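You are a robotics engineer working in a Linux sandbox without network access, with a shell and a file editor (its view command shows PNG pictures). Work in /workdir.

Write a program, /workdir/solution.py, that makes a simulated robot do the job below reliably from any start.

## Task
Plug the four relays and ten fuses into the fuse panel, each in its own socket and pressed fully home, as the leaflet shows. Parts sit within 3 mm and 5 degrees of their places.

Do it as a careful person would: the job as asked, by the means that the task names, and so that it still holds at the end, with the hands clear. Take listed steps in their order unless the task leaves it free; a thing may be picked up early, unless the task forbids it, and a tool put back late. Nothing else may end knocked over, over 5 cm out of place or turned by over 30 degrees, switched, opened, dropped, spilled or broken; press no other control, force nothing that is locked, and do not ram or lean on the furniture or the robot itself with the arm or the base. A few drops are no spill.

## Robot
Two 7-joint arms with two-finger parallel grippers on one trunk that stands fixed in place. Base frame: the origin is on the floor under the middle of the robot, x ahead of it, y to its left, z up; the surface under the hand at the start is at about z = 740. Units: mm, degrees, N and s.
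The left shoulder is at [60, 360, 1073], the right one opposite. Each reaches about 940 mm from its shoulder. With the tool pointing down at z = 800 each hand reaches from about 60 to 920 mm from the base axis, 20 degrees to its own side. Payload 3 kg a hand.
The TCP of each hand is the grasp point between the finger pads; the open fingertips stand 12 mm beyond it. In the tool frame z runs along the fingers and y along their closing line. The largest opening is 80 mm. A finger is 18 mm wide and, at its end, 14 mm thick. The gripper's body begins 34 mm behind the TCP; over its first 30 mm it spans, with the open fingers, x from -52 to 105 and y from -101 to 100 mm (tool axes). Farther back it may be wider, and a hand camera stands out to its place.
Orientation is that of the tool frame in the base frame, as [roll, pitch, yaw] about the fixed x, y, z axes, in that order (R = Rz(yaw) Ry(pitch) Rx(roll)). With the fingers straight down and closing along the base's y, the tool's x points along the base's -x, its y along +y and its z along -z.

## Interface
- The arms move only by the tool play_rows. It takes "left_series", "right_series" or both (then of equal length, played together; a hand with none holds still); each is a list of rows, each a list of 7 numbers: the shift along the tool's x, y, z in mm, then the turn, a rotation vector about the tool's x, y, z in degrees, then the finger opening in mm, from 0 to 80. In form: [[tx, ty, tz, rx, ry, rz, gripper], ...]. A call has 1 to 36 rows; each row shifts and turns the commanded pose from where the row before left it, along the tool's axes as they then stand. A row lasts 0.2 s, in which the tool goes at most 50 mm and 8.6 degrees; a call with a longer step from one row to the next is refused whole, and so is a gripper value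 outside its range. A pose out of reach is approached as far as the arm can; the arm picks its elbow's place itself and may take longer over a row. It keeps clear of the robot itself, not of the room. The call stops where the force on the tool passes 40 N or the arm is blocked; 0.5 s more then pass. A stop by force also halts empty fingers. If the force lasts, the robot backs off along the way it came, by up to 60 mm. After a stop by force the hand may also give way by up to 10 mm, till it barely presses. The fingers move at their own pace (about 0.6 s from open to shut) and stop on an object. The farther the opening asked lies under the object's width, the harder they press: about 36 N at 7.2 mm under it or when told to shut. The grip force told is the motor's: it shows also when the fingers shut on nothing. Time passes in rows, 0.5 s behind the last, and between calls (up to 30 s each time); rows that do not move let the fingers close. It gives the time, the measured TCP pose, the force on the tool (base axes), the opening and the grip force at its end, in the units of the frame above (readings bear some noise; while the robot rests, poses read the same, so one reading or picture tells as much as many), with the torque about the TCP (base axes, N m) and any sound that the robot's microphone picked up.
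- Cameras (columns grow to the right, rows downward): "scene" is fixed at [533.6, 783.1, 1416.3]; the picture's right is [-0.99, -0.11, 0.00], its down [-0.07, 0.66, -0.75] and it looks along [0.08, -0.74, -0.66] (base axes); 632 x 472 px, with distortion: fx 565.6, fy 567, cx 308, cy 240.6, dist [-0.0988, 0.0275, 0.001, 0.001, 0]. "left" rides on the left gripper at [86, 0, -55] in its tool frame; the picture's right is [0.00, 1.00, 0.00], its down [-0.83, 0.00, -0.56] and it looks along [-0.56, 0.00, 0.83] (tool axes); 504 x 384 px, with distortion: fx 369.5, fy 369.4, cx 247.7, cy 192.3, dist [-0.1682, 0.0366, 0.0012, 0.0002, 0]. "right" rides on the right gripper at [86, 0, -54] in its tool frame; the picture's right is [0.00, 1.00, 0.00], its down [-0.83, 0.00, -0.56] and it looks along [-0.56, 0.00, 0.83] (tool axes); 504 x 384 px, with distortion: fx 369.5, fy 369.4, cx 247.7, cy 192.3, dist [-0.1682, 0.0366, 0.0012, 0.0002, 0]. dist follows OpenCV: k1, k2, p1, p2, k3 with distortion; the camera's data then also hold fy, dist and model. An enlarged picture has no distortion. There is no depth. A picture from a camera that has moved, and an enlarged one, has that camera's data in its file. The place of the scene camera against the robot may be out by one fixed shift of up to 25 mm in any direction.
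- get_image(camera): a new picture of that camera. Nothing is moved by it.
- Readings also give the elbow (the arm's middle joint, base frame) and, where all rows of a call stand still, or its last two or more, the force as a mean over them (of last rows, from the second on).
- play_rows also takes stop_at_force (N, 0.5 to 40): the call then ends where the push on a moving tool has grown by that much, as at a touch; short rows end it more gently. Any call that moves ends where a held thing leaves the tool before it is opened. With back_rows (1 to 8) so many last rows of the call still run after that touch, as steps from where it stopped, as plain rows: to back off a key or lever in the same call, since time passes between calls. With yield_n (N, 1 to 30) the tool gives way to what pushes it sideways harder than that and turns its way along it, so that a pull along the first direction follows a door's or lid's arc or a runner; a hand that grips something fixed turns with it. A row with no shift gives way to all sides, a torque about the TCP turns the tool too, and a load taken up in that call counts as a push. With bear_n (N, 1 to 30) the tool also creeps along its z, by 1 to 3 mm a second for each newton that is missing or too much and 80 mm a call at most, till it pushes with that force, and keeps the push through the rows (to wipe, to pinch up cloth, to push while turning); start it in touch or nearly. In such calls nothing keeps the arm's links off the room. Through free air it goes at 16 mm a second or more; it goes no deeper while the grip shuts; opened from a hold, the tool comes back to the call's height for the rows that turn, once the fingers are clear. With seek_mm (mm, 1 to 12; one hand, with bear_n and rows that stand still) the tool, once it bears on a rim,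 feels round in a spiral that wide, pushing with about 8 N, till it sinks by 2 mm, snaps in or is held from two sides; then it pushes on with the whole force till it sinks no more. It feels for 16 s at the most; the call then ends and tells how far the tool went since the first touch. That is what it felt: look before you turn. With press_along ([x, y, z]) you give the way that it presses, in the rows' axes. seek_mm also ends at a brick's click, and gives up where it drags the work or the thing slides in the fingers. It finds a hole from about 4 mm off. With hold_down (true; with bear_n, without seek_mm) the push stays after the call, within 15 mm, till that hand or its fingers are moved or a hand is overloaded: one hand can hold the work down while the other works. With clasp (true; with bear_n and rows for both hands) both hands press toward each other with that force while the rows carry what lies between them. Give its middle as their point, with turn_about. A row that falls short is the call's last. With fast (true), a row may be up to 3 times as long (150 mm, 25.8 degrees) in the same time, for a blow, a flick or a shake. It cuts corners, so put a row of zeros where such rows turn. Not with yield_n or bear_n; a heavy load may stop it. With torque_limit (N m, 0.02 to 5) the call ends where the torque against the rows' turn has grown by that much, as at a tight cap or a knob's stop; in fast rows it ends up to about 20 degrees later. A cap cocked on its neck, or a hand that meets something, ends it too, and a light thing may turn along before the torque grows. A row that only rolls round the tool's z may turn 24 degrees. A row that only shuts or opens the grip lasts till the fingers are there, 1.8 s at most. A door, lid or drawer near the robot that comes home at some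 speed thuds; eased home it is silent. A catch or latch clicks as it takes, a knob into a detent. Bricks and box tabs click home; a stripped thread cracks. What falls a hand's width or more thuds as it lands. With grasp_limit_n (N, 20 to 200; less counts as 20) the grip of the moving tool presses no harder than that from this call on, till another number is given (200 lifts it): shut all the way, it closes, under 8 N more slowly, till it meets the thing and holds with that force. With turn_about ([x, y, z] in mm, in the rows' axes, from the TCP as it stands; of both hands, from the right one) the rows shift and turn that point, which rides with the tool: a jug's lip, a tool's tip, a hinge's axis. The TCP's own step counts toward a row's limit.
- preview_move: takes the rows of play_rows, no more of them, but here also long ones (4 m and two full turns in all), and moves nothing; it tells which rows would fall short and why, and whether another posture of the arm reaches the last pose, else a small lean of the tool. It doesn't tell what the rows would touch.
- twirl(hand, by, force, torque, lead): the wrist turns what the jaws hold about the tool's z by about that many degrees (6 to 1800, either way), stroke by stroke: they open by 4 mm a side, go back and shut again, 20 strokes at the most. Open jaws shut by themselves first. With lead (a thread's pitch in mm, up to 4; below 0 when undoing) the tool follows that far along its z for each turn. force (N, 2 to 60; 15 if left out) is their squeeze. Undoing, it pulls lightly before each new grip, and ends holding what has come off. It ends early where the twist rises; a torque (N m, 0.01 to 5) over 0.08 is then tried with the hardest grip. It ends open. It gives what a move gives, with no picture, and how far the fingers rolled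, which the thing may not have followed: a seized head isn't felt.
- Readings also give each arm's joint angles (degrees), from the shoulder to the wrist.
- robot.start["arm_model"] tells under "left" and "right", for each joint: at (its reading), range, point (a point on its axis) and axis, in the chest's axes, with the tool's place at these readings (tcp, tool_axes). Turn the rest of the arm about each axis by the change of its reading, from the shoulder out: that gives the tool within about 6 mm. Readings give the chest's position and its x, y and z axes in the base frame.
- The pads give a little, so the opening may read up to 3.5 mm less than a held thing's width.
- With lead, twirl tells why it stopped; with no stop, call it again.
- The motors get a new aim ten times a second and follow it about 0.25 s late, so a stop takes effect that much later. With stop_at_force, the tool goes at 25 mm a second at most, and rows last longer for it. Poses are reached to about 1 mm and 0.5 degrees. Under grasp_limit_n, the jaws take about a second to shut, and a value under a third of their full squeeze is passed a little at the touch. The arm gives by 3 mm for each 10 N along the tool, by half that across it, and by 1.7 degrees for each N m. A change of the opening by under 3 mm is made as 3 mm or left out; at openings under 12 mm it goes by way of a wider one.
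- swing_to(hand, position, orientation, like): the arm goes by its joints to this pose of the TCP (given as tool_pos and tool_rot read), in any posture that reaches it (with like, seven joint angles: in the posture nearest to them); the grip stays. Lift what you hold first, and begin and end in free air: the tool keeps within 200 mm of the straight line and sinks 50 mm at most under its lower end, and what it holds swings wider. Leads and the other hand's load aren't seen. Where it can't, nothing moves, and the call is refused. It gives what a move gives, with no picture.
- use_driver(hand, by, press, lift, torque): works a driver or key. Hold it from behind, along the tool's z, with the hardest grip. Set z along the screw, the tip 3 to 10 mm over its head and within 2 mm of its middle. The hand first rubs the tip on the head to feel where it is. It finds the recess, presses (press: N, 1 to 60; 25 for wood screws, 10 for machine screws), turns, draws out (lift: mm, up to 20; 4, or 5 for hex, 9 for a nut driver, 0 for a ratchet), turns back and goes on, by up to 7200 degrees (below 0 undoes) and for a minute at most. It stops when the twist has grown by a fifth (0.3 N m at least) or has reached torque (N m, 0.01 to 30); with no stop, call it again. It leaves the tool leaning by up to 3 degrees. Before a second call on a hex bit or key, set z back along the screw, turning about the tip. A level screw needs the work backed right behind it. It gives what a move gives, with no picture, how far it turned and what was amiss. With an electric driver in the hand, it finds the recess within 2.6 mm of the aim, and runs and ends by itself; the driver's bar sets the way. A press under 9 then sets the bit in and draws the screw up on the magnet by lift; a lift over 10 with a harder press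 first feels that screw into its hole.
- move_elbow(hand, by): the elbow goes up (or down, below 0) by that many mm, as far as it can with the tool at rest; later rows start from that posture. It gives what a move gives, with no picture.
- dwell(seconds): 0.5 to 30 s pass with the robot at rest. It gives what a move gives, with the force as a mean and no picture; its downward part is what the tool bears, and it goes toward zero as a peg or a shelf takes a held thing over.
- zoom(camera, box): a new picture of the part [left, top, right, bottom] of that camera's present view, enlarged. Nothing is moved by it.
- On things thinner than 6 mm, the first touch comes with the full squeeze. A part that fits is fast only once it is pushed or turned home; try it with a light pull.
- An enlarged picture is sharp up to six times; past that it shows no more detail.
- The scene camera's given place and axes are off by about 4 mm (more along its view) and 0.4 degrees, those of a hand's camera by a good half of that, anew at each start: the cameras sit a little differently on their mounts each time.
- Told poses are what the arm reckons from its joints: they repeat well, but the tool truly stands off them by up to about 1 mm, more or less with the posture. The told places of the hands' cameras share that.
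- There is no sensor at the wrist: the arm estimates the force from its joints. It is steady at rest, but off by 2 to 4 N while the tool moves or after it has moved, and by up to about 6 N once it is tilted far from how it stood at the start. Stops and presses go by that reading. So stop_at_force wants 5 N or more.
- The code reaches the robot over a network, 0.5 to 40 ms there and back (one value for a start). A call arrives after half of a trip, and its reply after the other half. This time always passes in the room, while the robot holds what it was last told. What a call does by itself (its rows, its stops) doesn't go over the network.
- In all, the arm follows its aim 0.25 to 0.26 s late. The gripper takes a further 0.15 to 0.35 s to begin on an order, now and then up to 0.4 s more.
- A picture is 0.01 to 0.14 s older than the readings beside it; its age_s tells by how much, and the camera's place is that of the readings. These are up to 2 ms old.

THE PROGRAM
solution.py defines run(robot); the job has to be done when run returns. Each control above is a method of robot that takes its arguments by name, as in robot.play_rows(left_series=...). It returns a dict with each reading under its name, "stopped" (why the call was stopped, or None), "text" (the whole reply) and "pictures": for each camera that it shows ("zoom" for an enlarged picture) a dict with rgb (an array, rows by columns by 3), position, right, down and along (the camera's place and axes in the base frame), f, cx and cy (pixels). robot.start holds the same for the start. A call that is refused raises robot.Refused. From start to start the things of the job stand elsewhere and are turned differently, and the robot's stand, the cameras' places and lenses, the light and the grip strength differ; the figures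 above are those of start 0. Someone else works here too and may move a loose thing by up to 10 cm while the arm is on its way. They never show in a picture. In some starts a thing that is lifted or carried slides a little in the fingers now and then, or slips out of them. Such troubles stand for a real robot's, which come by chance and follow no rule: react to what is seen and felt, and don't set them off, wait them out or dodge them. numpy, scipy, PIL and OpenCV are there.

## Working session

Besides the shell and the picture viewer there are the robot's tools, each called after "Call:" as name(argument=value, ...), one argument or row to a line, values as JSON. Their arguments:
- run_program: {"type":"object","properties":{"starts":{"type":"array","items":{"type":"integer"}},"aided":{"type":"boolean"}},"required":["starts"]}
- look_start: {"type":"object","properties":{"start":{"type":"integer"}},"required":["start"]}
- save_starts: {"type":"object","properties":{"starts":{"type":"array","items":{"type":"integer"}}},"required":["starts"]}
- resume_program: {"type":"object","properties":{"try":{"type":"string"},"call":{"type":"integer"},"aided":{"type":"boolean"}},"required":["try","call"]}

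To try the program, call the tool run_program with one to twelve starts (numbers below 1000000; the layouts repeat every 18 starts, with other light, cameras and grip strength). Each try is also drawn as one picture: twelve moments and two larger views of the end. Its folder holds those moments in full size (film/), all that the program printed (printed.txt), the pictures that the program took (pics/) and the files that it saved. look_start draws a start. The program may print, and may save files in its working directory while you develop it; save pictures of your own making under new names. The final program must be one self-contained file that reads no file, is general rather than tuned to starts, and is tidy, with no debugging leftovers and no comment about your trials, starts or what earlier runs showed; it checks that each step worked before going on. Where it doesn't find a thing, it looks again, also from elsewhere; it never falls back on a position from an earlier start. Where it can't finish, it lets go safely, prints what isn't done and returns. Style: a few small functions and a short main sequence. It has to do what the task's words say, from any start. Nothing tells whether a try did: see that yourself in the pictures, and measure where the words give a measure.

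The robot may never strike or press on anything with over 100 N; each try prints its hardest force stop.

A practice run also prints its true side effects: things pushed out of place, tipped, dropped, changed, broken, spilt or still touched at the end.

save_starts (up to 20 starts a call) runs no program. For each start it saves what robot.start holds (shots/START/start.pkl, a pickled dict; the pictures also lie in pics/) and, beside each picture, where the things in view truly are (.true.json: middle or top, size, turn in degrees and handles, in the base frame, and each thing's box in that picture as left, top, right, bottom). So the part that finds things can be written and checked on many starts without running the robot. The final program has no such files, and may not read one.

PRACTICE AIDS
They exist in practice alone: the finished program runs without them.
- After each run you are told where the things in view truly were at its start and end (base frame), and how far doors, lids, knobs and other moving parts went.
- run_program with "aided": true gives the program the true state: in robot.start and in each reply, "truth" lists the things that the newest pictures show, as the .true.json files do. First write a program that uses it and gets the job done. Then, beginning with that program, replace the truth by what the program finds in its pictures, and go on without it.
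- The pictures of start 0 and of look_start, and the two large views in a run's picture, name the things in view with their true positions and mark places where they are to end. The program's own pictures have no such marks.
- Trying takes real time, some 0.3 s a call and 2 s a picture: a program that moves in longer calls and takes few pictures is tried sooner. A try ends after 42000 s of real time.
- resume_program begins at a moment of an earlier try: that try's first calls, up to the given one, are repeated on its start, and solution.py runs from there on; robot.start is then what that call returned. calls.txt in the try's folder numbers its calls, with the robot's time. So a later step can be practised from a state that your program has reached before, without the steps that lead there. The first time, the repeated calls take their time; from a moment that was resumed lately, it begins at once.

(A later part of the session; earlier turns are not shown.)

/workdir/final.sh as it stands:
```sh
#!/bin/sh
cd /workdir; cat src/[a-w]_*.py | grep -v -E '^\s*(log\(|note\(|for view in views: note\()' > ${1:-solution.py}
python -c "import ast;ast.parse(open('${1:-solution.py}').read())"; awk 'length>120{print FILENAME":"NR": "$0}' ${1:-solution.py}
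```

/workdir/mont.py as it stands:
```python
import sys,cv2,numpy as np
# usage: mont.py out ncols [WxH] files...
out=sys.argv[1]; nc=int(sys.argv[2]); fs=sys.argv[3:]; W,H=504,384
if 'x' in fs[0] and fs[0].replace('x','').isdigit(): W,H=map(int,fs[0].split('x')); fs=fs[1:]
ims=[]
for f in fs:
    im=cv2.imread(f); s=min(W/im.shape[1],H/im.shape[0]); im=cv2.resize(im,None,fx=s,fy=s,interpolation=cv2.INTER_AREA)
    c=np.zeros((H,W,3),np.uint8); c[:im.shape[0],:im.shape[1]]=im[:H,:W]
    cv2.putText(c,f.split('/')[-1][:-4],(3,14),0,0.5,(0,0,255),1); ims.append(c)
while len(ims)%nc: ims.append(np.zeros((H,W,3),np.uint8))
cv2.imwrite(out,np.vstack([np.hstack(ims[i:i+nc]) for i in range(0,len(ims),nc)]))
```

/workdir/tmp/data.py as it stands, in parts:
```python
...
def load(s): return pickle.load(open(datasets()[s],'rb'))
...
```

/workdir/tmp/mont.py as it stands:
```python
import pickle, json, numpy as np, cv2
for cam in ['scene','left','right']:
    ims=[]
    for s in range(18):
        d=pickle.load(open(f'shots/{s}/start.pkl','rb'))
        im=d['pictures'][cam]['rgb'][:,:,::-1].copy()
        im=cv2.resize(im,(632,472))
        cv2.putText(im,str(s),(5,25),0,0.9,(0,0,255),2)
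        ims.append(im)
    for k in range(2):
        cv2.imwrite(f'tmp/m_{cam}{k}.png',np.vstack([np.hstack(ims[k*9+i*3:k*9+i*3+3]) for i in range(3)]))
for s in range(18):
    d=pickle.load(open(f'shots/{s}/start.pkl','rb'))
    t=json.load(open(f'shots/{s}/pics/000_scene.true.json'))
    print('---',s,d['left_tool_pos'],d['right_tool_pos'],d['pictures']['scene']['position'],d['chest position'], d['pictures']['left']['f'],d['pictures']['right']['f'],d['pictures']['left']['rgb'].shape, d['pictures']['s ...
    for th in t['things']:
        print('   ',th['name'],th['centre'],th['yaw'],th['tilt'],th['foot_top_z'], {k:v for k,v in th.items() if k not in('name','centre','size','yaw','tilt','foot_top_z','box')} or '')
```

```bash
cd /workdir && cat src/g_plan.py
```

```text
# ---------------------------------------------------------------- planning a part's way

# hold: the part's pose in the tool frame; play: the room on each side between the open fingers and the part.
Grasps = namedtuple("Grasps", "tools holds widths plays kinds costs")
Plan = namedtuple("Plan", "arm tool hold width play goal")
TIP_GAP = 0.7
FULL_REACH = 940.0
TILTS = np.arange(-50, 90, 10)
SLIDES_AND_TILTS = np.array([shift(x) @ turn(y=t) @ shift(z=-3) for x in np.arange(-15, 16, 1.5) for t in TILTS])


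def sinking(tools):
    """The direction across the closing line that points down most."""
    return unit(tools[..., :3, 1] * tools[..., 2:3, 1] - UP)


def hover(tools):
    """Where the hand stands to look before it goes in to a grasp."""
    return moved(tools, -12 * sinking(tools)) @ shift(z=-45)


def tip_level(tools, opening):
    """The height of the fingertips' lowest corner."""
    return tools[..., 2, 3] + 12 * tools[..., 2, 2] - np.abs(tools[..., 2, :2]) @ [9, opening / 2 + 14.5]


def covered(tools, points, margin):
    """For each tool pose, the share of the points that lie between the pads, by a margin."""
    local = (points - tools[:, None, :3, 3]) @ tools[:, :3, :3]
    return np.clip(9.5 - margin - np.abs(local[..., ::2] - [0, 3]), 0, 1).prod(2).mean(1)


def pad_grasps(shape, pose, axis, sign, askew):
    """Tool poses that close about along one axis of a part: with the width, their tilts and how well the pads hold."""
    size = np.array([shape.width, shape.thickness, shape.height])
    width = size[axis] + shape.pin * (axis == 2)
    level = shift(*apply(pose, shape.middle - UP * (width - size[axis]) / 2))
    level[:3, 1] = turn(z=askew)[:3, :3] @ pose[:3, axis] * sign
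    level[:3, 2] = sinking(level)
    level[:3, 0] = np.cross(level[:3, 1], level[:3, 2])
    tools = level @ SLIDES_AND_TILTS
    short = np.maximum(lowest(shape, pose) + TIP_GAP - tip_level(tools, width + 6), 0) / -level[2, 2]
    tools = np.vstack([moved(tools, -level[:3, 2] * (short[:, None] + rise)) for rise in (0, 1.5, 3, 6)])
    face = [np.linspace(0.5 - long / 2, long / 2 - 0.5, 9) if k != axis else [0] for k, long in enumerate(size)]
    area = covered(tools, apply(pose, shape.middle + list(itertools.product(*face))), 0) * size.prod() / size[axis]
    firm = area / min(0.7 * shape.height * shape.thickness, 220)
    if axis == 2:
        tips = [b.pose[:3, 3] + b.half * [t, t, -1] for b in shape.pins for t in np.linspace(-1, 1, 5)]
        firm = np.minimum(firm, 1.3 * covered(tools, apply(pose, tips), 1))
    return tools, width, np.resize(TILTS, len(tools)), firm


def finger_room(tools, widths, plays, boxes):
    """How far the fingers, shut or open by their play, stay from the boxes just before they are at each pose."""
    least = np.full(len(tools), 2.6)
    for side, out, back in itertools.product((-1, 1), (widths / 2, widths / 2 + plays), (2, 12)):
        finger = moved(tools, tools[:, :3, 1] * side * np.reshape(out, (-1, 1)) - sinking(tools) * back)
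        least = np.minimum(least, room(finger, FINGER * [1, side, 1, 1], boxes))
    return least


def grasps(shape, pose, boxes, askews, shunned=()):
    """A part's grasps that keep the hand off the boxes, the best first. An askew part turns as the fingers shut."""
    found = []
    for axis, sign, askew in itertools.product(np.flatnonzero(np.abs(pose[2, :3]) < 0.6), (1, -1), askews):
        tools, width, tilts, firm = pad_grasps(shape, pose, axis, sign, askew)
        holds = inv(tools) @ turned(pose, shape.middle, askew * UP)
        left = firm > 0.35
        for tool in shunned:
            left &= norm((tools - tool)[:, :3] * [1, 1, 1, 0.02], axis=(1, 2)) > 0.4
        left[left] = room(tools[left], HAND, near(boxes, pose[:3, 3], 200)) > 2
        weak = 3 * np.maximum(1 - firm, 0) - 0.1 * firm + (0, shape is not RELAY, 1.5)[axis] + abs(askew) / 10
        kinds = 1000 * (2 * axis + (sign > 0)) + tilts
        for slack in (4.5, 2.5):
            numbers, play = np.flatnonzero(left), slack + 9 * np.sin(np.radians(abs(askew)))
            free = finger_room(tools[left], width, play, near(boxes, pose[:3, 3], 90))
            found += [(tools[k], holds[k], width, play, kinds[k], weak[k] + 1.5 * (2.6 - f) + (slack < 4))
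                      for k, f in zip(numbers, free) if f > 0.9]
            left[left] = free < 2.6
    return Grasps(*map(np.array, zip(*sorted(found, key=lambda grasp: grasp[-1])))) if found else None


def stages(shape, panel, boxes):
    """Poses along the panel's front edge, head outward, where a level hand can take the part again; with costs."""
    found = []
    for y in np.arange(-98, 99, 14):
        pose = panel @ shift(PANEL_EDGE + 5 + shape.height, y, shape.thickness / 2) @ turn(y=-90)
        level = panel @ hand_pose((PANEL_EDGE + 5, y, max(12, shape.thickness / 2)), 180, 80)
        corners = apply(pose, list(itertools.product((0, 9), np.linspace(-1, 1, 9) * shape.width / 2, (0, -shape.pin))))
        if gap(corners + 2 * UP, boxes).min() > 1.9:
            cramped = room(np.array([level, moved(level, [-50, 0, 15])]), HAND, boxes).min() < 5
            found += [(pose @ turn(z=roll), 4 * cramped + abs(y + 56) / 100 + 4 * (shape is RELAY and roll != 90))
                      for roll in ((0, 90, 180, 270) if shape is RELAY else (90, 270))]
    return found


def open_spot(panel, boxes):
    """The point of the table in front of the panel that is farthest from everything."""
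    points = apply(panel, level_grid(np.array([-190, 0, -PANEL_HEIGHT]), 120, 10)[8:-8].reshape(-1, 3))
    free = gap(points, [b for b in boxes if b.half.max() < 200])
    return points[np.minimum(free, 90 - norm(points - points.mean(0), axis=1) / 20).argmax()]


def firsts(kinds, wanted):
    """The numbers of the first wanted item of each kind."""
    return np.flatnonzero(wanted)[np.unique(kinds[wanted], return_index=True)[1]]


def pairings(options, goals, boxes, suits):
    """For each kind of grasp, the best grasp and goal that fit together: (cost, the grasp's number, goal)."""
    pairs = {}
    for goal, cost in goals:
        ends = goal @ inv(options.holds)
        numbers = firsts(options.kinds, suits(ends))
        numbers = numbers[room(ends[numbers], HAND, near(boxes, goal[:3, 3], 200)) > 2.5]
        free = finger_room(ends[numbers], options.widths[numbers], 2.5, near(boxes, goal[:3, 3], 90))
        for k in numbers[free > 1]:
            slant = np.arccos(np.clip(-np.array([options.tools[k, 2, 2], ends[k, 2, 2]]), -1, 1))
            pair = cost + options.costs[k] + 0.5 * slant[0] + 2 * slant[1] + goal[2, 2] * max(ends[k, 1, 0], 0), k, goal
            key = options.kinds[k], ends[k, 0, 0] + ends[k, 1, 0] > 0
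            pairs[key] = min(pairs.get(key, pair), pair, key=lambda p: p[0])
    return sorted(pairs.values(), key=lambda p: p[0])


def reachable(arms, options, pairs, boxes):
    """The cheapest of the pairs that an arm can carry out; the first arm is liked best."""
    for first in range(0, len(pairs), 24):
        costs, numbers, goals = map(np.array, zip(*pairs[first:first + 24]))
        used, back = np.unique(numbers, return_inverse=True)
        ends, tools = goals @ inv(options.holds[numbers]), options.tools[used]
        starts = np.vstack([moved(ends, 43 * UP), hover(tools)])
        strains = np.array([arm.lead_ins(starts, np.vstack([ends, tools]), boxes)[1] for arm in arms])
        totals = costs + strains[:, :len(costs)] + strains[:, len(costs):][:, back] + [[0], [0.7]]
        if np.isfinite(totals).any():
            arm, best = np.unravel_index(totals.argmin(), totals.shape)
            k = numbers[best]
            return Plan(arms[arm], options.tools[k], options.holds[k], options.widths[k], options.plays[k], goals[best])


def plan_way(arms, part, pose, panel, boxes, shunned):
    """How to take a part to its socket, its pins in sight; or else to the panel's edge; or else into the open."""
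    options = grasps(part.shape, pose, boxes, (0,), shunned)
    if options is None or options.costs[0] > 2.5:
        options = grasps(part.shape, pose, boxes, (0, -10, 10, -20, 20), shunned)
    if options is None:
        return None
    top, spot = panel[2, 3], open_spot(panel, boxes)
    sockets = [(panel @ part.socket @ turn(z=angle), 0) for angle in part.shape.turns]
    rests = lying(part.shape)[:-1] + lying(part.shape, 30)[:-2] + lying(part.shape, -30)[:-2]
    rests = [(shift(*spot) @ turn(z=yaw) @ rest, 8 * rest[2, 2] ** 2 + 4 * abs(rest[2, 0]))
             for rest in rests for yaw in range(0, 360, 60)]
    for goals, suits in (
            (sockets, lambda ends: (ends[:, 2, 2] < -0.9) & (ends[:, 2, 0] < 0.1) & (tip_level(ends, 30) > top + 2)),
            (stages(part.shape, panel, boxes), lambda ends: (ends[:, 2, 2] < -0.08) & (tip_level(ends, 30) > top)),
            (rests, lambda ends: (ends[:, 2, 2] < -0.3) & (tip_level(ends, 30) > spot[2] - 1))):
        plan = reachable(arms, options, pairings(options, goals, boxes, suits), boxes)
        if plan:
            return plan


def pressers(arm, top, opening, boxes):
    """The poses that the arm can reach with one fingertip on a point, and how little each is liked."""
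    step, angles = (45, (6, 12, 20, 35)) if norm(top - arm.chain.points[1]) < FULL_REACH else (30, (35, 48, 60))
    leans = [np.eye(4)] + [turn(*turn(z=way)[:3, 0] * by) for way in range(0, 360, step) for by in angles]
    tools, dislike = [], []
    for lean, yaw, side in itertools.product(leans, range(0, 360, 15), (-1, 1)):
        tool = shift(*top) @ lean @ hand_pose((0, 0, 0), yaw, 0)
        low = np.clip(-15 * tool[2, :2], -1, 1) * [8, 6]
        for spot in [low] if low.any() else itertools.product((0, -6, 6), (0, -7, 4)):
            tools.append(tool @ shift(-spot[0], -spot[1] - side * (opening / 2 + 7), -12))
            dislike.append(3 * norm(tool[2, :2]) + norm(spot) / 15)
    tools = np.array(tools)
    stretch = norm(tools[:, :3, 3] - 220 * tools[:, :3, 2] - arm.chain.points[1], axis=1)
    blocked = room(tools, np.vstack([HAND, finger_balls(opening)]), near(boxes, top, 200)) < 1.5
    dislike = np.where(blocked, np.inf, dislike + np.maximum(stretch - 780, 0) / 8)
    best = np.argsort(dislike)[:120]
    dislike = dislike[best] + arm.lead_ins(moved(tools[best], 45 * UP), tools[best], boxes)[1] / 2
    return tools[best][np.isfinite(dislike)], dislike[np.isfinite(dislike)]


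def drag_ways(arm, shape, pose, boxes, shunned):
    """The level ways along which a part might be drawn, with their costs, the cheapest first."""
    middle, points = apply(pose, shape.middle), apply(pose, shape.edges[:, :3])
    standing = [b for b in boxes if b.pose[2, 3] + np.abs(b.pose[2, :3]) @ b.half > points[:, 2].min() + 2]
    ways = np.array([turn(z=angle)[:3, 0] * far for angle in range(0, 360, 15) for far in (40, 80)])
    scrape = gap(points[::5] + np.linspace(0.1, 1, 10)[:, None, None, None] * ways[:, None], standing).min((0, 2))
    costs = (np.maximum(min(gap(points[::5], standing).min(), 2) - scrape, 0)
             - np.minimum(gap(middle + ways, standing), 60) / 20
             + np.maximum(norm(middle + ways - arm.chain.points[1], axis=1) - 800, 0) / 10
             + sum(3.0 * (norm((middle + ways - tool[:3, 3])[:, :2], axis=1) < 25) for tool in shunned))
    return sorted(zip(costs, ways), key=lambda pair: pair[0])


def plan_drag(arms, shape, pose, boxes, shunned):
    """How to draw a part into the open with a fingertip on it: the arm, its opening, its pose, and the way."""
    middle, top = apply(pose, shape.middle), apply(pose, shape.edges[:, :3])[:, 2].max()
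    arm, nearby = min(arms, key=lambda arm: norm(middle - arm.chain.points[1])), near(boxes, middle, 250)
    drags = []
    for opening in (0, 80):
        tools, dislike = pressers(arm, np.r_[middle[:2], top], opening, boxes)
        balls, found = np.vstack([HAND, finger_balls(opening)]), 0
        for cost, way in drag_ways(arm, shape, pose, nearby, shunned):
            free = np.min([room(moved(tools, way * t), balls, nearby) for t in np.linspace(0, 1, 5)], 0)
            totals = dislike + np.where(free > 1, 3 / np.maximum(free, 1), np.inf) + opening / 80
            if np.isfinite(totals).any():
                after, found = grasps(shape, moved(pose, way), boxes, (0,)), found + 1
                total = cost + totals.min() + min(after.costs[0] if after else 4, 4)
                drags.append((total, opening, tools[totals.argmin()], way))
            if found == 4:
                break
    if not drags:
        raise Lost("no hand gets at it")
    return arm, *min(drags, key=lambda option: option[0])[1:]
```

```bash
cd /workdir && cat > solution.py <<'EOF'
def run(robot):
    s = robot.start
    print({k: s[k] for k in s if k.endswith(("tool_pos", "tool_rot", "grip_width"))})
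    for t in s.get("truth", []):
        print(t)
    for cam in ("scene", "left", "right"):
        r = robot.get_image(camera=cam)
        for t in r.get("truth", []):
            if "green blade" in str(t):
                print(cam, t)
EOF
```

```text
(no output)
```

Call:
resume_program(
  try="064_start10019",
  call=707,
  aided=true,
)

```text
start 10019: the program ran to its end; ended at 1235 s after 3 calls; force stops 0; side effects: none; picture: runs/065_start10019/film.png
truly, at the start (base frame, mm): black relay middle [612.0, 105.0, 754.0], turned 8.0 degrees; green relay middle [588.0, 8.0, 754.0], turned -42.0 degrees; grey relay middle [867.0, 418.0, 754.0], turned -164.0 degrees; yellow relay middle [827.0, 239.0, 754.0], turned 65.0 degrees; blue maxi fuse middle [878.0, -214.0, 744.0], turned -152.0 degrees; orange maxi fuse middle [780.0, -117.0, 744.0], turned -163.0 degrees; green maxi fuse middle [823.0, 73.0, 749.0], turned 0.0 degrees; red maxi fuse middle [543.0, -75.0, 744.0], turned -122.0 degrees; yellow blade fuse middle [600.0, -247.0, 743.0], turned -57.0 degrees; red blade fuse middle [770.0, -368.0, 743.0], turned 133.0 degrees; brown blade fuse middle [819.0, -337.0, 743.0], turned 82.0 degrees; blue blade fuse middle [862.0, -95.0, 743.0], turned -45.0 degrees; purple blade fuse middle [813.0, -191.0, 743.0], turned 133.0 degrees; fuse holder middle [735.0, -225.0, 749.0], turned -90.0 degrees; relay holder middle [735.0, 305.0, 749.0], turned -90.0 degrees
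truly, at the end (base frame, mm): black relay middle [769.0, 128.0, 797.0], turned -90.0 degrees; green relay middle [769.0, 76.0, 797.0], turned -90.0 degrees; grey relay middle [769.0, 24.0, 797.0], turned -90.0 degrees; yellow relay middle [769.0, -28.0, 797.0], turned -90.0 degrees; blue maxi fuse middle [711.0, 142.0, 795.0], turned -90.0 degrees; orange maxi fuse middle [711.0, 116.0, 795.0], turned -90.0 degrees; green maxi fuse middle [818.0, 271.0, 744.0], turned -11.0 degrees; red maxi fuse middle [711.0, 64.0, 795.0], turned -90.0 degrees; yellow blade fuse middle [711.0, 32.0, 793.0], turned -90.0 degrees; red blade fuse middle [711.0, 15.0, 793.0], turned -90.0 degrees; green blade fuse middle [822.0, -91.0, 752.0], turned -90.0 degrees; blue blade fuse middle [862.0, -95.0, 743.0], turned -45.0 degrees; purple blade fuse middle [813.0, -199.0, 743.0], turned 133.0 degrees; fuse holder middle [735.0, -225.0, 749.0], turned -90.0 degrees; leaflet middle [1008.0, 62.0, 873.0], turned -91.0 degrees; relay holder middle [735.0, 305.0, 749.0], turned -90.0 degrees
0.0, 'tilt': 0, 'foot_top_z': [779.0, 815.0]}
{'name': 'grey relay', 'centre': [769.0, 24.0, 797.0], 'size': [28.0, 28.0, 36.0], 'yaw': -90.0, 'tilt': 0, 'foot_top_z': [779.0, 815.0]}
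{'name': 'yellow relay', 'centre': [769.0, -28.0, 797.0], 'size': [28.0, 28.0, 36.0], 'yaw': -90.0, 'tilt': 0, 'foot_top_z': [779.0, 815.0]}
{'name': 'blue maxi fuse', 'centre': [711.0, 142.0, 795.0], 'size': [9.0, 29.0, 34.0], 'yaw': -90.0, 'tilt': 1, 'foot_top_z': [777.0, 812.0]}
{'name': 'orange maxi fuse', 'centre': [711.0, 116.0, 795.0], 'size': [9.0, 29.0, 34.0], 'yaw': -90.0, 'tilt': 0, 'foot_top_z': [778.0, 812.0]}
{'name': 'green maxi fuse', 'centre': [818.0, 271.0, 744.0], 'size': [9.0, 29.0, 34.0], 'yaw': -11.0, 'tilt': 90, 'foot_top_z': [740.0, 749.0]}
{'name': 'red maxi fuse', 'centre': [711.0, 64.0, 795.0], 'size': [9.0, 29.0, 34.0], 'yaw': -90.0, 'tilt': 1, 'foot_top_z': [778.0, 812.0]}
{'name': 'yellow blade fuse', 'centre': [711.0, 32.0, 793.0], 'size': [6.0, 19.0, 19.0], 'yaw': -90.0, 'tilt': 0, 'foot_top_z': [783.0, 803.0]}
{'name': 'red blade fuse', 'centre': [711.0, 15.0, 793.0], 'size': [6.0, 19.0, 19.0], 'yaw': -90.0, 'tilt': 1, 'foot_top_z': [783.0, 803.0]}
{'name': 'green blade fuse', 'centre': [822.0, -91.0, 752.0], 'size': [6.0, 19.0, 19.0], 'yaw': -90.0, 'tilt': 105, 'foot_top_z': [740.0, 763.0]}
{'name': 'brown blade fuse', 'centre': [819.0, -337.0, 743.0], 'size': [6.0, 19.0, 19.0], 'yaw': 82.0, 'tilt': 90, 'foot_top_z': [740.0, 745.0]}
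{'name': 'blue blade fuse', 'centre': [862.0, -95.0, 743.0], 'size': [6.0, 19.0, 19.0], 'yaw': -45.0, 'tilt': 90, 'foot_top_z': [740.0, 745.0]}
{'name': 'purple blade fuse', 'centre': [813.0, -199.0, 743.0], 'size': [6.0, 19.0, 19.0], 'yaw': 133.0, 'tilt': 90, 'foot_top_z': [740.0, 745.0]}
{'name': 'fuse holder', 'centre': [735.0, -225.0, 749.0], 'size': [160.0, 120.0, 18.0], 'yaw': -90.0, 'tilt': 0, 'foot_top_z': [740.0, 758.0]}
{'name': 'leaflet', 'centre': [1008.0, 62.0, 873.0], 'size': [420.0, 193.0, 265.0], 'yaw': -91.0, 'tilt': 0, 'foot_top_z': [740.0, 1005.0]}
scene {'name': 'green blade fuse', 'centre': [822.0, -91.0, 752.0], 'size': [6.0, 19.0, 19.0], 'yaw': -90.0, 'tilt': 105, 'foot_top_z': [740.0, 763.0]}
left {'name': 'green blade fuse', 'centre': [822.0, -91.0, 752.0], 'size': [6.0, 19.0, 19.0], 'yaw': -90.0, 'tilt': 105, 'foot_top_z': [740.0, 763.0]}
right {'name': 'green blade fuse', 'centre': [822.0, -91.0, 752.0], 'size': [6.0, 19.0, 19.0], 'yaw': -90.0, 'tilt': 105, 'foot_top_z': [740.0, 763.0]}
```

```bash
cd /workdir && ./final.sh && cmp solution.py tmp/final_v7.py && echo restored && ls runs/065_start10019 runs/065_start10019/pics && ls runs/064_start10019/pics | grep png | awk -F_ '$1>=560' | tr '\n' ' '
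```

```text
restored
runs/065_start10019:
calls.txt
film
film.png
pics
printed.txt
solution.py

runs/065_start10019/pics:
763_zoom.json
763_zoom.png
764_scene.json
764_scene.png
765_left.json
765_left.png
766_right.json
766_right.png
1000_zoom.png 1002_zoom.png 1004_zoom.png 1006_zoom.png 1008_zoom.png 1011_zoom.png 1013_zoom.png 1015_zoom.png 1017_zoom.png 1019_zoom.png 1021_zoom.png 1024_zoom.png 1026_zoom.png 1028_zoom.png 1030_zoom.png 1032_zoom.png 1034_zoom.png 1036_zoom.png 1038_zoom.png 563_zoom.png 575_zoom.png 599_zoom.png 616_zoom.png 626_zoom.png 653_zoom.png 657_zoom.png 672_zoom.png 685_zoom.png 708_zoom.png 723_zoom.png 735_zoom.png 763_zoom.png 765_zoom.png 768_zoom.png 770_zoom.png 772_zoom.png 774_zoom.png 776_zoom.png 778_zoom.png 780_zoom.png 783_zoom.png 785_zoom.png 787_zoom.png 789_zoom.png 791_zoom.png 793_zoom.png 796_zoom.png 798_zoom.png 800_zoom.png 802_zoom.png 804_zoom.png 806_zoom.png 808_zoom.png 810_zoom.png 813_zoom.png 815_zoom.png 817_zoom.png 819_zoom.png 821_zoom.png 824_zoom.png 826_zoom.png 829_zoom.png 844_zoom.png 857_zoom.png 885_zoom.png 887_zoom.png 890_zoom.png 905_zoom.png 915_zoom.png 938_zoom.png 953_zoom.png 964_zoom.png 985_zoom.png 987_zoom.png 989_zoom.png 991_zoom.png 993_zoom.png 995_zoom.png 998_zoom.png 
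```

View /workdir/runs/064_start10019/film.png

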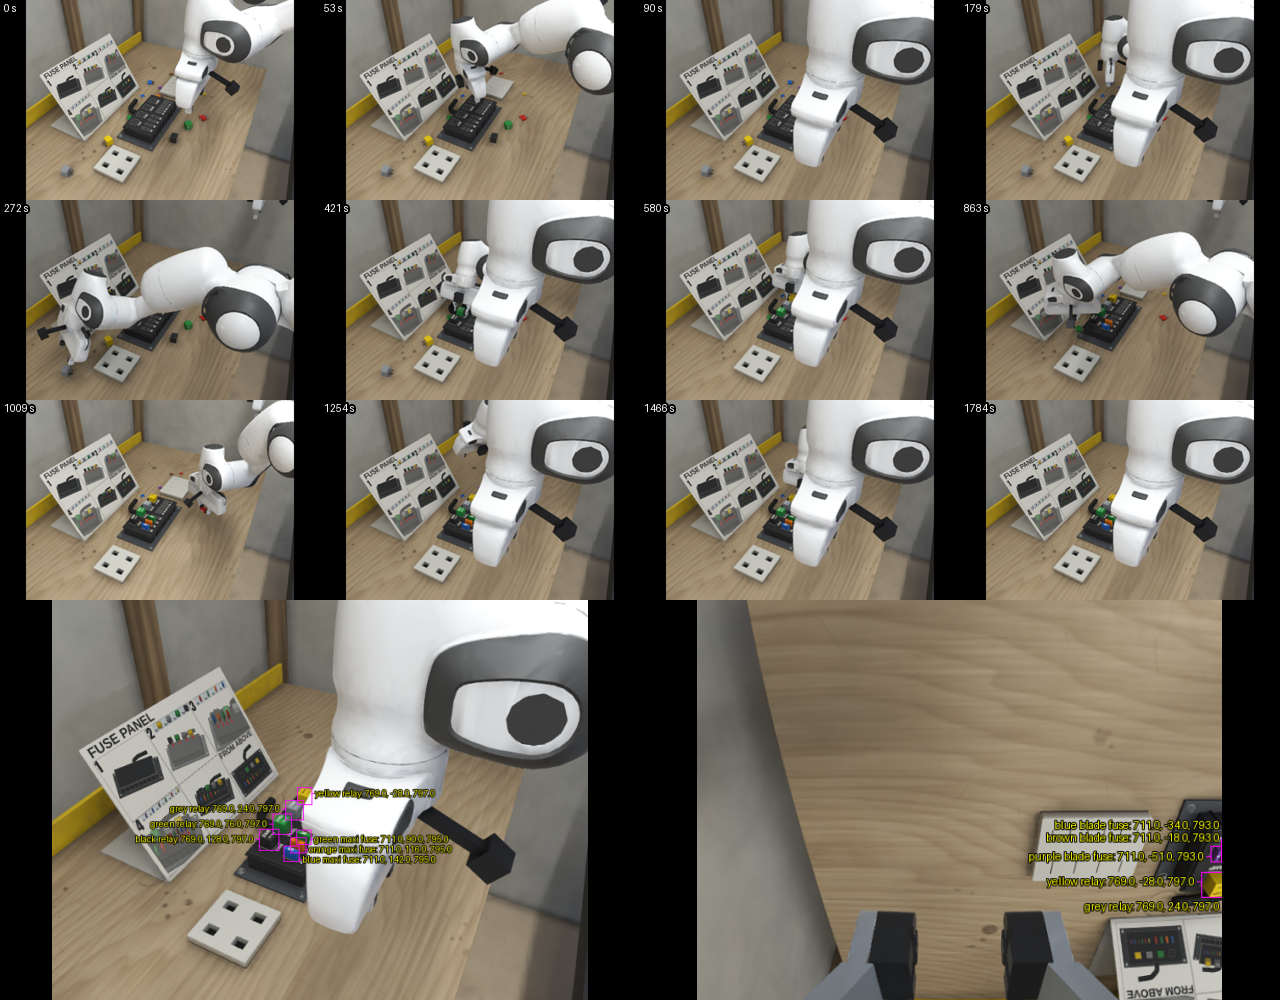

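```bash
cd /workdir && python mont.py tmp/v.png 3 660x500 runs/065_start10019/pics/763_zoom.png runs/065_start10019/pics/766_right.png runs/065_start10019/pics/764_scene.png runs/064_start10019/pics/763_zoom.png runs/064_start10019/pics/765_zoom.png runs/064_start10019/pics/768_zoom.png
```

```text
(no output)
```

View /workdir/tmp/v.png

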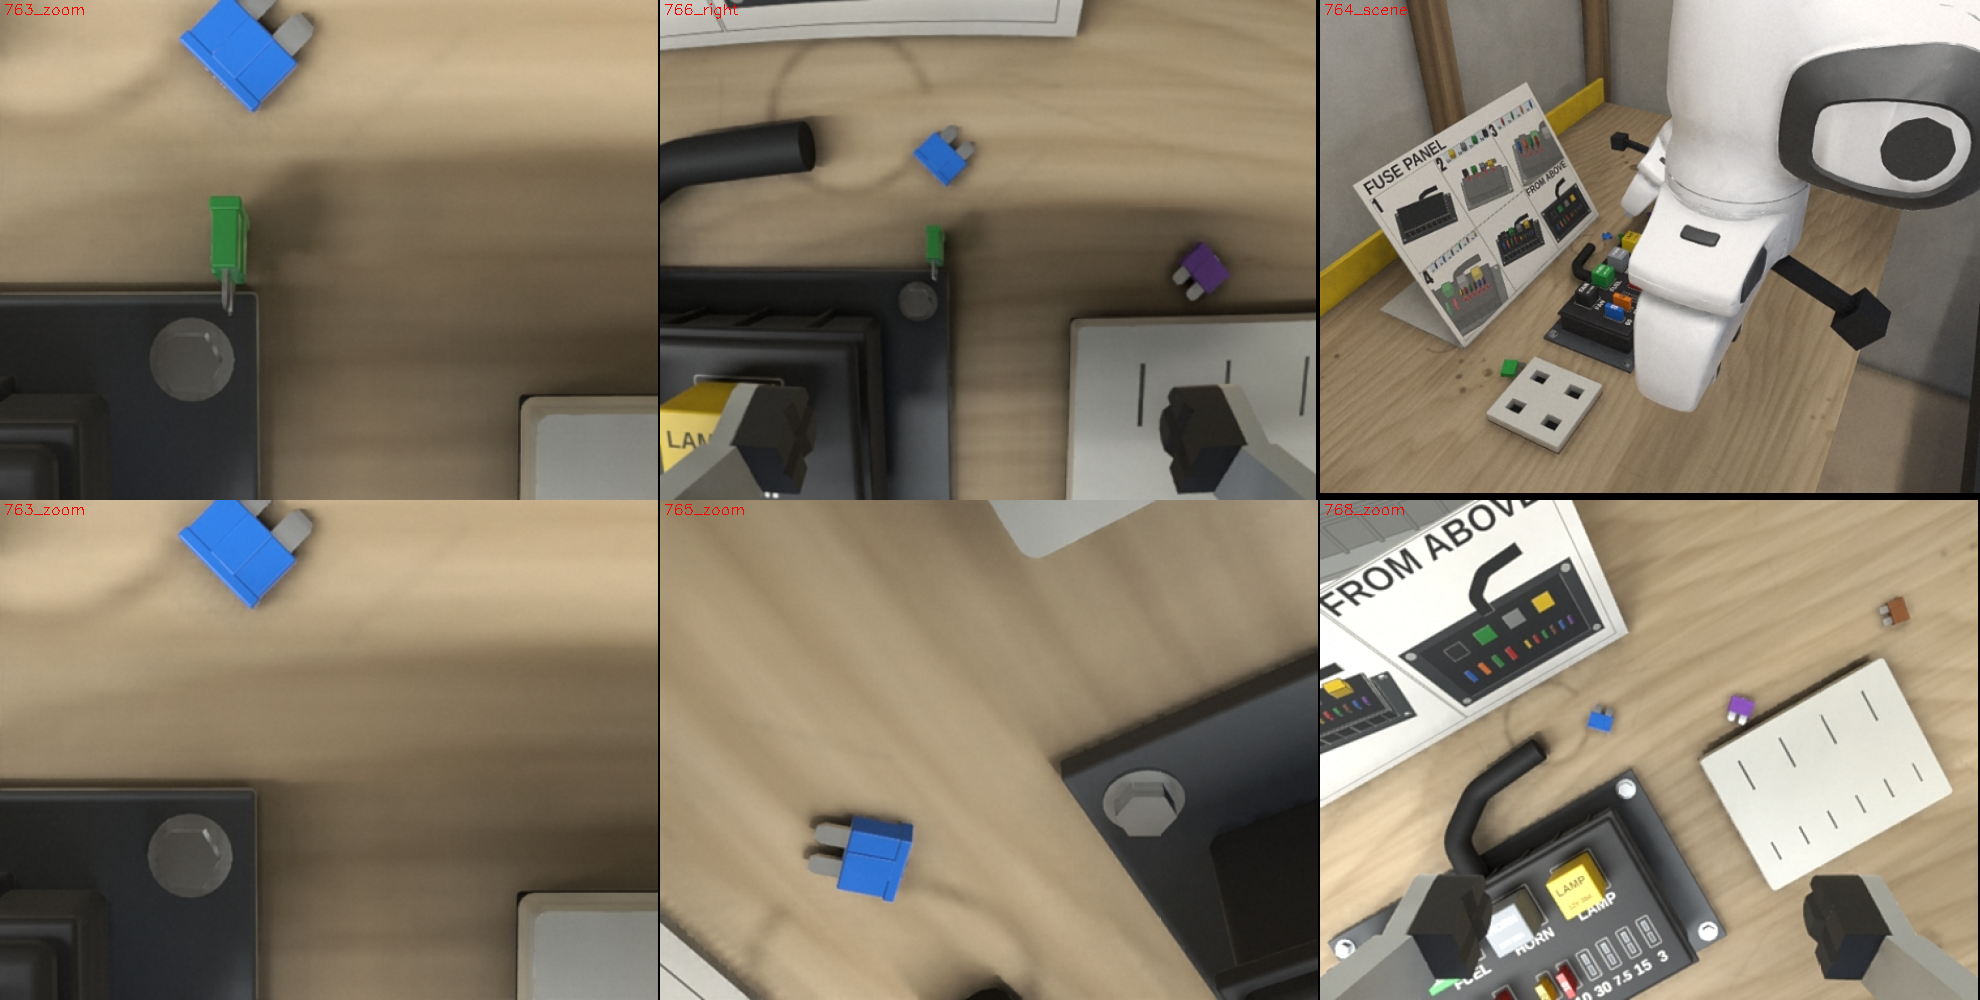

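```bash
cd /workdir && cd runs/064_start10019/pics && python ../../../mont.py /workdir/tmp/v.png 5 400x305 $(for n in 770 772 774 776 778 780 783 785 787 789 791 793 796 798 800 802 804 806 808 810 813 815 817 819 821; do echo ${n}_zoom.png; done)
```

```text
(no output)
```

View /workdir/tmp/v.png

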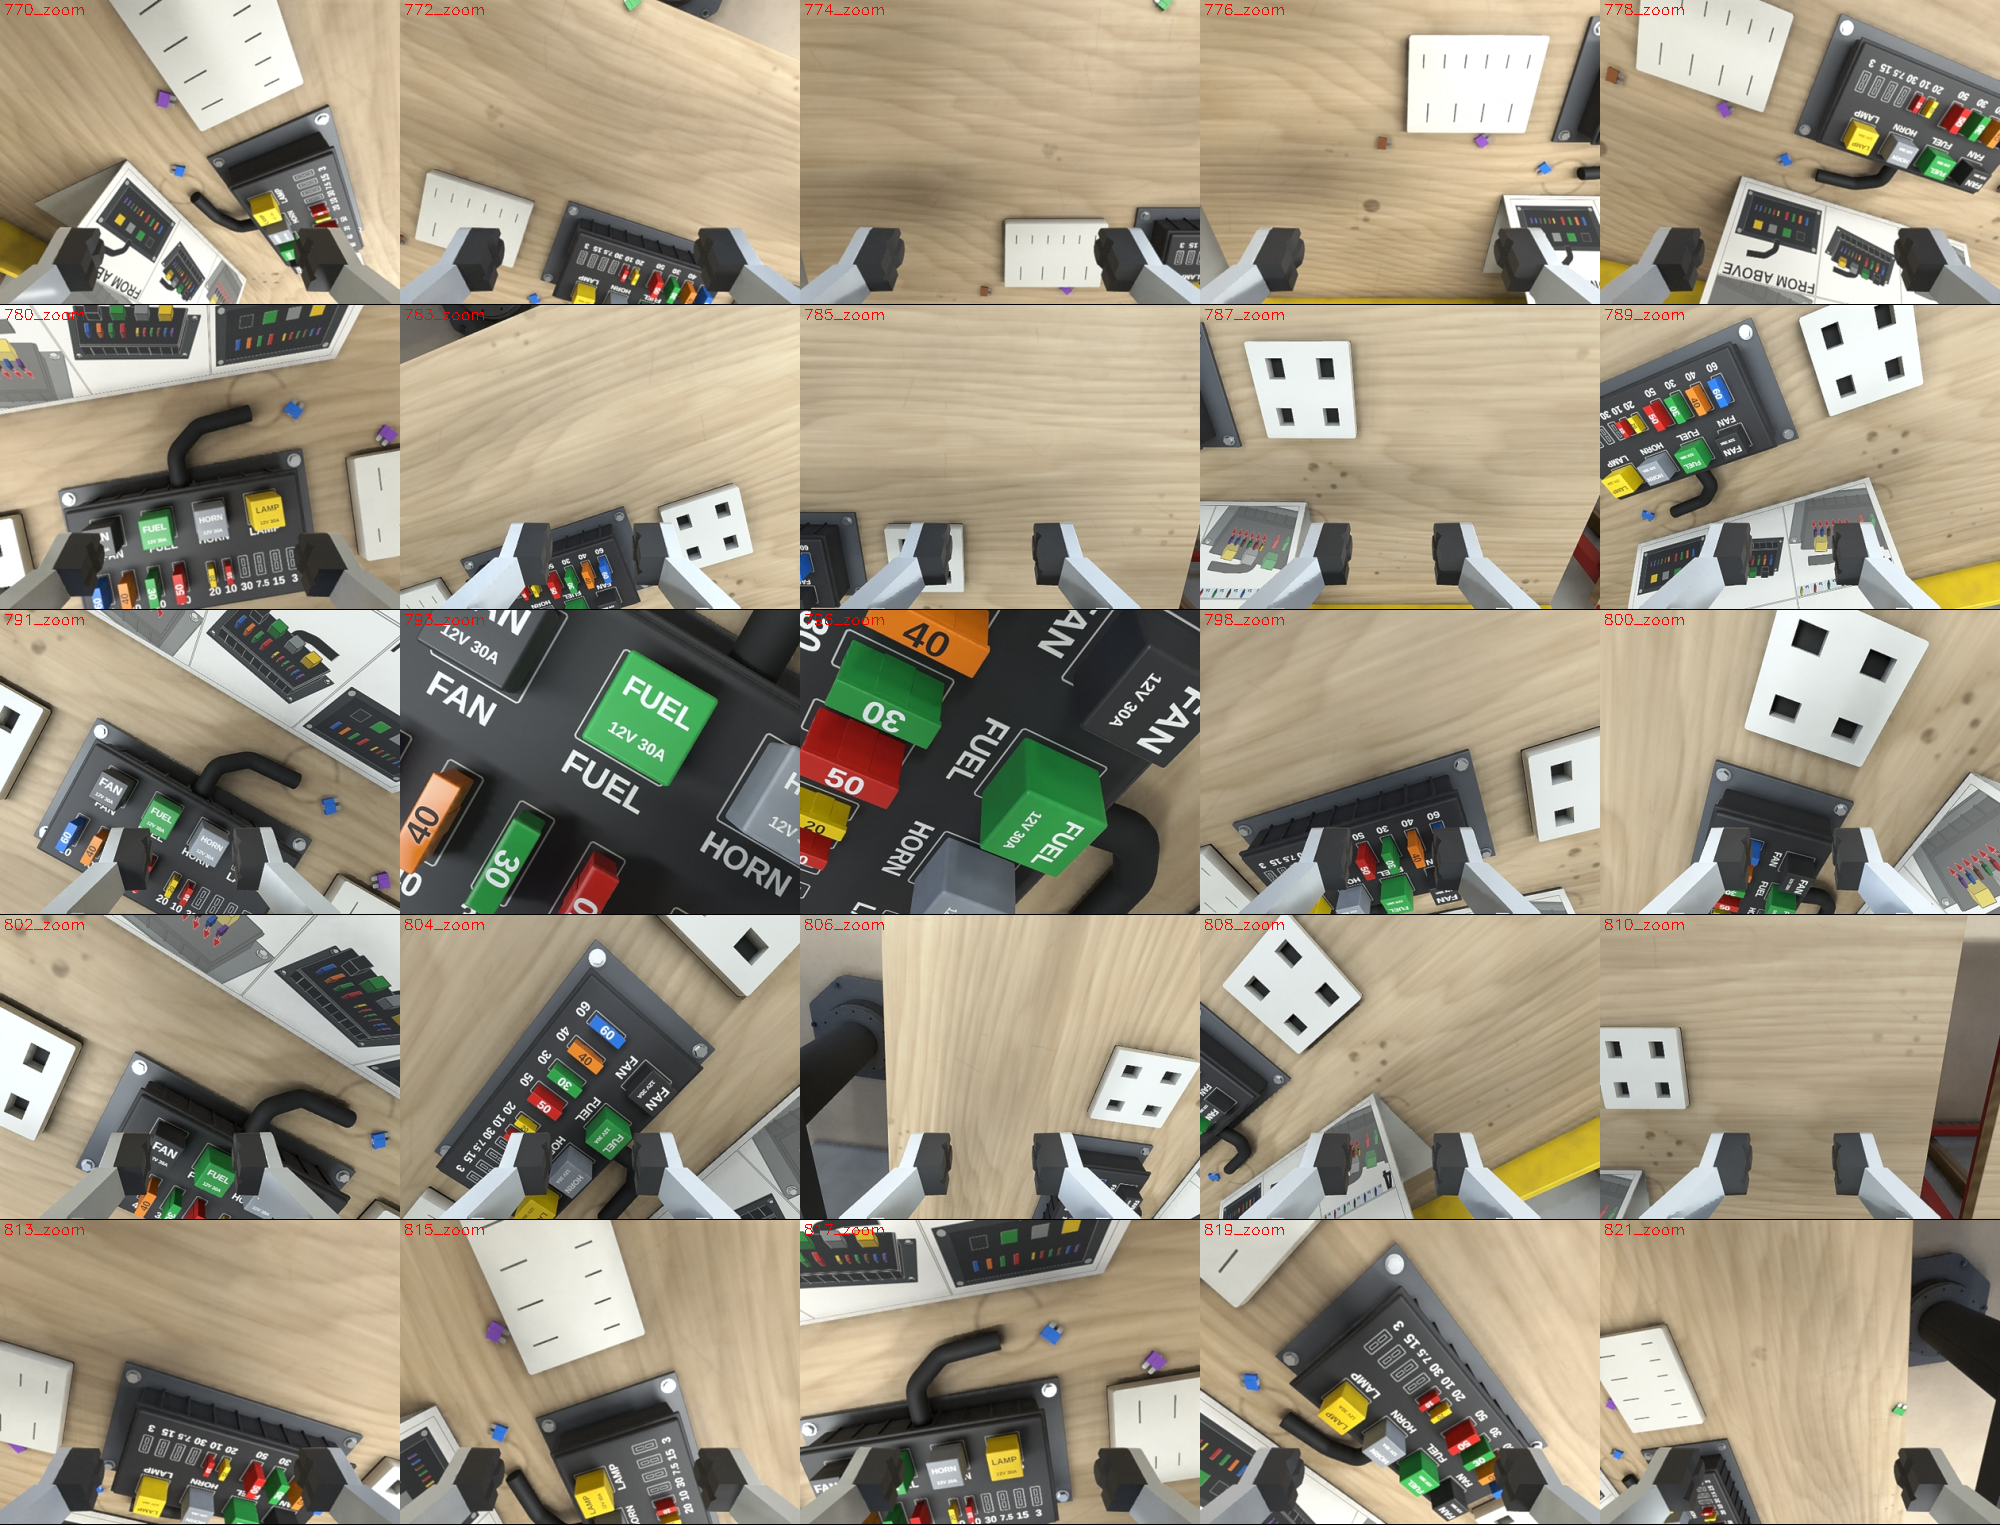

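```bash
cd /workdir && cat src/c_see.py | head -150
```

```text
# ---------------------------------------------------------------- pictures and model fitting

# Hues as log(red / green) and log(green / blue); greys as ranges of log brightness against the table's wood.
HUES = {"wood": (0.13, 0.205), "green": (-0.78, 0.62), "yellow": (0.15, 1.25), "blue": (-0.62, -0.56),
        "orange": (0.59, 1.05), "red": (1.2, 0.14), "brown": (0.43, 0.42), "purple": (0.46, -0.69)}
DEPTHS = {"wood": (0.9, 1.1), "brown": (0.75, 1.3), "orange": (0.75, 1.6)}
GREYS = {"black": (-3, -0.15), "grey": (-0.65, 0.45), "metal": (-0.55, 3), "white": (-0.3, 3), "plain": (-3, 0.45)}


class View:
    """An undistorted picture of a hand's camera, with the poses of camera and tool."""

    def __init__(self, picture, arm):
        self.rgb, self.f = picture["rgb"], picture["f"]
        self.centre = np.array([picture["cx"], picture["cy"]]) - 0.5
        self.tool, self.pose = arm.pose, arm.pose @ arm.lens
        self.fingers = placed(self.tool, finger_boxes(arm.width))
        self.develop(arm.cast)

    def develop(self, cast):
        """The maps of tone, hue and light against the wood's; burnt is what an overexposed picture has bleached."""
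        self.tone = np.log(cv2.GaussianBlur(self.rgb.astype(np.float32), (0, 0), 0.8) + 25)
        smooth = cv2.GaussianBlur(self.rgb.astype(np.float32), (0, 0), 0.7)
        self.clipped = smooth.max(2) > 247
        self.burnt = self.clipped & (smooth.min(2) > 190)
        self.burnt &= self.burnt.mean() > 0.2
        logs = np.log(smooth + 12)
        self.chroma, light = -np.diff(logs, axis=2) - np.float32(cast), logs.mean(2)
        wood = (likeness(self, "wood") > 0.5) | self.burnt
        self.light = np.where(self.burnt, 1, light - (np.median(light[wood]) if wood.mean() > 0.05 else 5.2))

    @property
    def eye(self):
        return self.pose[:3, 3]

    def nudged(self, pixels):
        """The same view with its picture shifted a little."""
        other = copy.copy(self)
        other.centre = self.centre + pixels
        return other

    def project(self, points):
        local = (points - self.eye) @ self.pose[:3, :3]
        return self.centre + self.f * local[..., :2] / np.maximum(local[..., 2:], 1)

    def on_level(self, pixels, z):
        """Where the pixels' rays meet a level plane."""
        rays = ((pixels - self.centre) / self.f) @ self.pose[:3, :2].T + self.pose[:3, 2]
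        return self.eye + rays * ((z - self.eye[2]) / np.minimum(rays[..., 2:], -1e-3))

    def scale(self, point):
        """Pixels for a millimetre at that point."""
        return self.f / max((point - self.eye) @ self.pose[:3, 2], 1)

    def inside(self, pixels, margin=3):
        return ((pixels > margin) & (pixels < np.array(self.rgb.shape[1::-1]) - 1 - margin)).all(-1)

    def sees(self, points, blockers):
        return self.inside(self.project(points)) & ~hidden(points, self.eye, blockers + self.fingers)

    def normals(self, points, ways):
        """The picture's normals of lines that run these ways through the points."""
        along = unit(self.project(points + 0.1 * ways) - self.project(points))
        return along[:, ::-1] * [-1, 1]


def likeness(view, colour):
    """For each pixel, from 0 to 1, how much it looks like that colour; "blank" is where there is no print."""
    if colour == "blank":
        lines = cv2.morphologyEx(view.light, cv2.MORPH_TOPHAT, np.ones((7, 7)))
        return np.clip(1.5 - cv2.dilate(lines, np.ones((5, 5))) / 0.15, 0, 1)
    if colour in HUES:
        hue = np.float32(HUES[colour])
        depth = np.clip(view.chroma @ hue / (hue @ hue), *DEPTHS.get(colour, (0.45, 1.6)))[..., None]
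        return np.exp(-(norm(view.chroma - depth * hue, axis=2) / (0.07 + 0.16 * norm(hue) * depth[..., 0])) ** 4)
    warmth = view.chroma @ unit(np.float32(HUES["wood"]))
    plain = np.clip(2.2 - 13 * warmth, 0, 1) * (norm(view.chroma, axis=2) < 0.3)
    low, high = GREYS[colour]
    return plain * np.clip(np.minimum(view.light - low, high - view.light) / 0.2 + 0.5, 0, 1)


def camera_pose(picture):
    pose = shift(*picture["position"])
    pose[:3, :3] = Rotation.from_matrix(np.c_[picture["right"], picture["down"], picture["along"]]).as_matrix()
    return pose


def sample(image, pixels):
    """An image's values at a two-dimensional array of pixel positions."""
    image, pixels = np.asarray(image, np.float32), np.ascontiguousarray(pixels, np.float32)
    return cv2.remap(image, pixels, None, cv2.INTER_LINEAR, borderMode=cv2.BORDER_REPLICATE)


Match = namedtuple("Match", "view points normals pixels weights")


def match_lines(view, points, normals, reach, ridge):
    """Search across model lines for the picture's bright lines (ridge) or edges."""
    pixels, count = view.project(points), int(max(reach, 2) * 2) + 5
    steps = np.arange(-count, count + 1) * 0.5
    profile = sample(view.tone, pixels[:, None] + steps[:, None] * normals[:, None])
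    if ridge:
        line = gaussian_filter1d(profile.mean(2), max(1.0, 0.5 * view.scale(points.mean(0))), axis=1)
        strength = line - np.percentile(line, 20, axis=1, keepdims=True)
    else:
        profile = np.exp(profile)
        strength = 4 * norm(gaussian_filter1d(profile / profile.mean(1, keepdims=True), 1.0, axis=1, order=1), axis=2)
    peaks = (strength[:, 1:-1] >= strength[:, :-2]) & (strength[:, 1:-1] > strength[:, 2:])
    appeal = peaks * np.sqrt(np.abs(strength[:, 1:-1])) * np.exp(-0.7 * (steps[1:-1] / max(reach, 2)) ** 2)
    rows, best = np.arange(len(points)), appeal.argmax(1) + 1
    before, top, after = (strength[rows, best + k] for k in (-1, 0, 1))
    found = steps[best] + np.clip(0.25 * (after - before) / (2 * top - before - after + 1e-6), -0.25, 0.25)
    weights = np.clip((top - 0.04) / 0.12, 0, 1) * peaks.any(1)
    return Match(view, points, normals, pixels + found[:, None] * normals, weights)


def misses(match):
    """How many pixels each matched model point lies off its line in the picture."""
    return ((match.pixels - match.view.project(match.points)) * match.normals).sum(1)


def best_step(matches, pivot, slack, gone, tolerance):
    """The twist about the pivot, and each view's nudge, that fit the matches best; slack bounds gone plus step."""
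    rows, errors, weights = [], [], []
    for k, m in enumerate(matches):
        if m:
            pull = np.stack([((m.view.project(m.points + 0.01 * e) - m.view.project(m.points)) * m.normals).sum(1)
                             for e in np.eye(3)], 1) / 0.01
            nudge = np.kron(np.eye(len(matches))[k], m.normals * m.view.scale(pivot))
            grain = max(tolerance * m.view.scale(pivot), 0.4)
            rows.append(np.hstack([pull, np.radians(np.cross(m.points - pivot, pull)), nudge]) / grain)
            errors.append(misses(m) / grain)
            weights.append(m.weights)
    rows, errors, weights = np.vstack(rows), np.concatenate(errors), np.concatenate(weights)
    step, stiffness = np.zeros(len(slack)), 1 / np.square(slack)
    for _ in range(5):
        weighted = rows.T * weights / (1 + (errors - rows @ step) ** 2)
        step = np.linalg.solve(weighted @ rows + np.diag(stiffness), weighted @ errors - stiffness * gone)
    return step


def fit(matcher, views, guess, pivot, reaches, slack):
    """Draw a pose to the views' lines over ever shorter reaches (mm). Several views may disagree a little."""
    slack = np.r_[slack, np.full(2 * len(views), 0.7 if len(views) > 1 else 1e-3)]
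    pose, gone = guess, np.zeros(len(slack))
    for reach in reaches + reaches[-1:]:
        here = apply(pose, pivot)
        nudges = gone[6:].reshape(-1, 2)
```

```bash
cd /workdir && cat runs/064_start10019/pics/821_zoom.json; echo; cat > tmp/t70.py <<'EOF'
import json, numpy as np, cv2
for n in (772, 774, 821):
    j = json.load(open(f"runs/064_start10019/pics/{n}_zoom.json"))
    im = cv2.imread(f"runs/064_start10019/pics/{n}_zoom.png")
    H, W = im.shape[:2]
    b, g, r = im.astype(int).transpose(2, 0, 1)
    m = ((g - r > 25) & (g - b > 25)).astype(np.uint8)
    k, lab, st, ce = cv2.connectedComponentsWithStats(m)
    for s, c in zip(st[1:], ce[1:]):
        if s[4] < 10: continue
        d = np.array(j["along"]) + (c[0] - j["cx"]) / j["f"] * np.array(j["right"]) + (c[1] - j["cy"]) / j["f"] * np.array(j["down"])
        p = np.array(j["position"]); t = (743 - p[2]) / d[2]
        print(n, (W, H), c.round(), s[4], (p + t * d).round())
EOF
python tmp/t70.py
```

```text
{"position": [480.7, -375.3, 1074.7], "right": [-0.9848, 0.1736, -0.0045], "down": [0.1506, 0.8668, 0.4753], "along": [0.0865, 0.4674, -0.8799], "f": 320.1, "cx": 247.0, "cy": 192.5, "age_s": 0.055}
772 (504, 383) [292.   5.] 194 [ 368. -103.  743.]
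772 (504, 383) [343. 366.] 451 [760. 134. 743.]
772 (504, 383) [307. 381.] 20 [802.  98. 743.]
774 (504, 383) [458.   5.] 164 [ 370. -106.  743.]
821 (504, 383) [376. 240.] 139 [ 363. -102.  743.]
```

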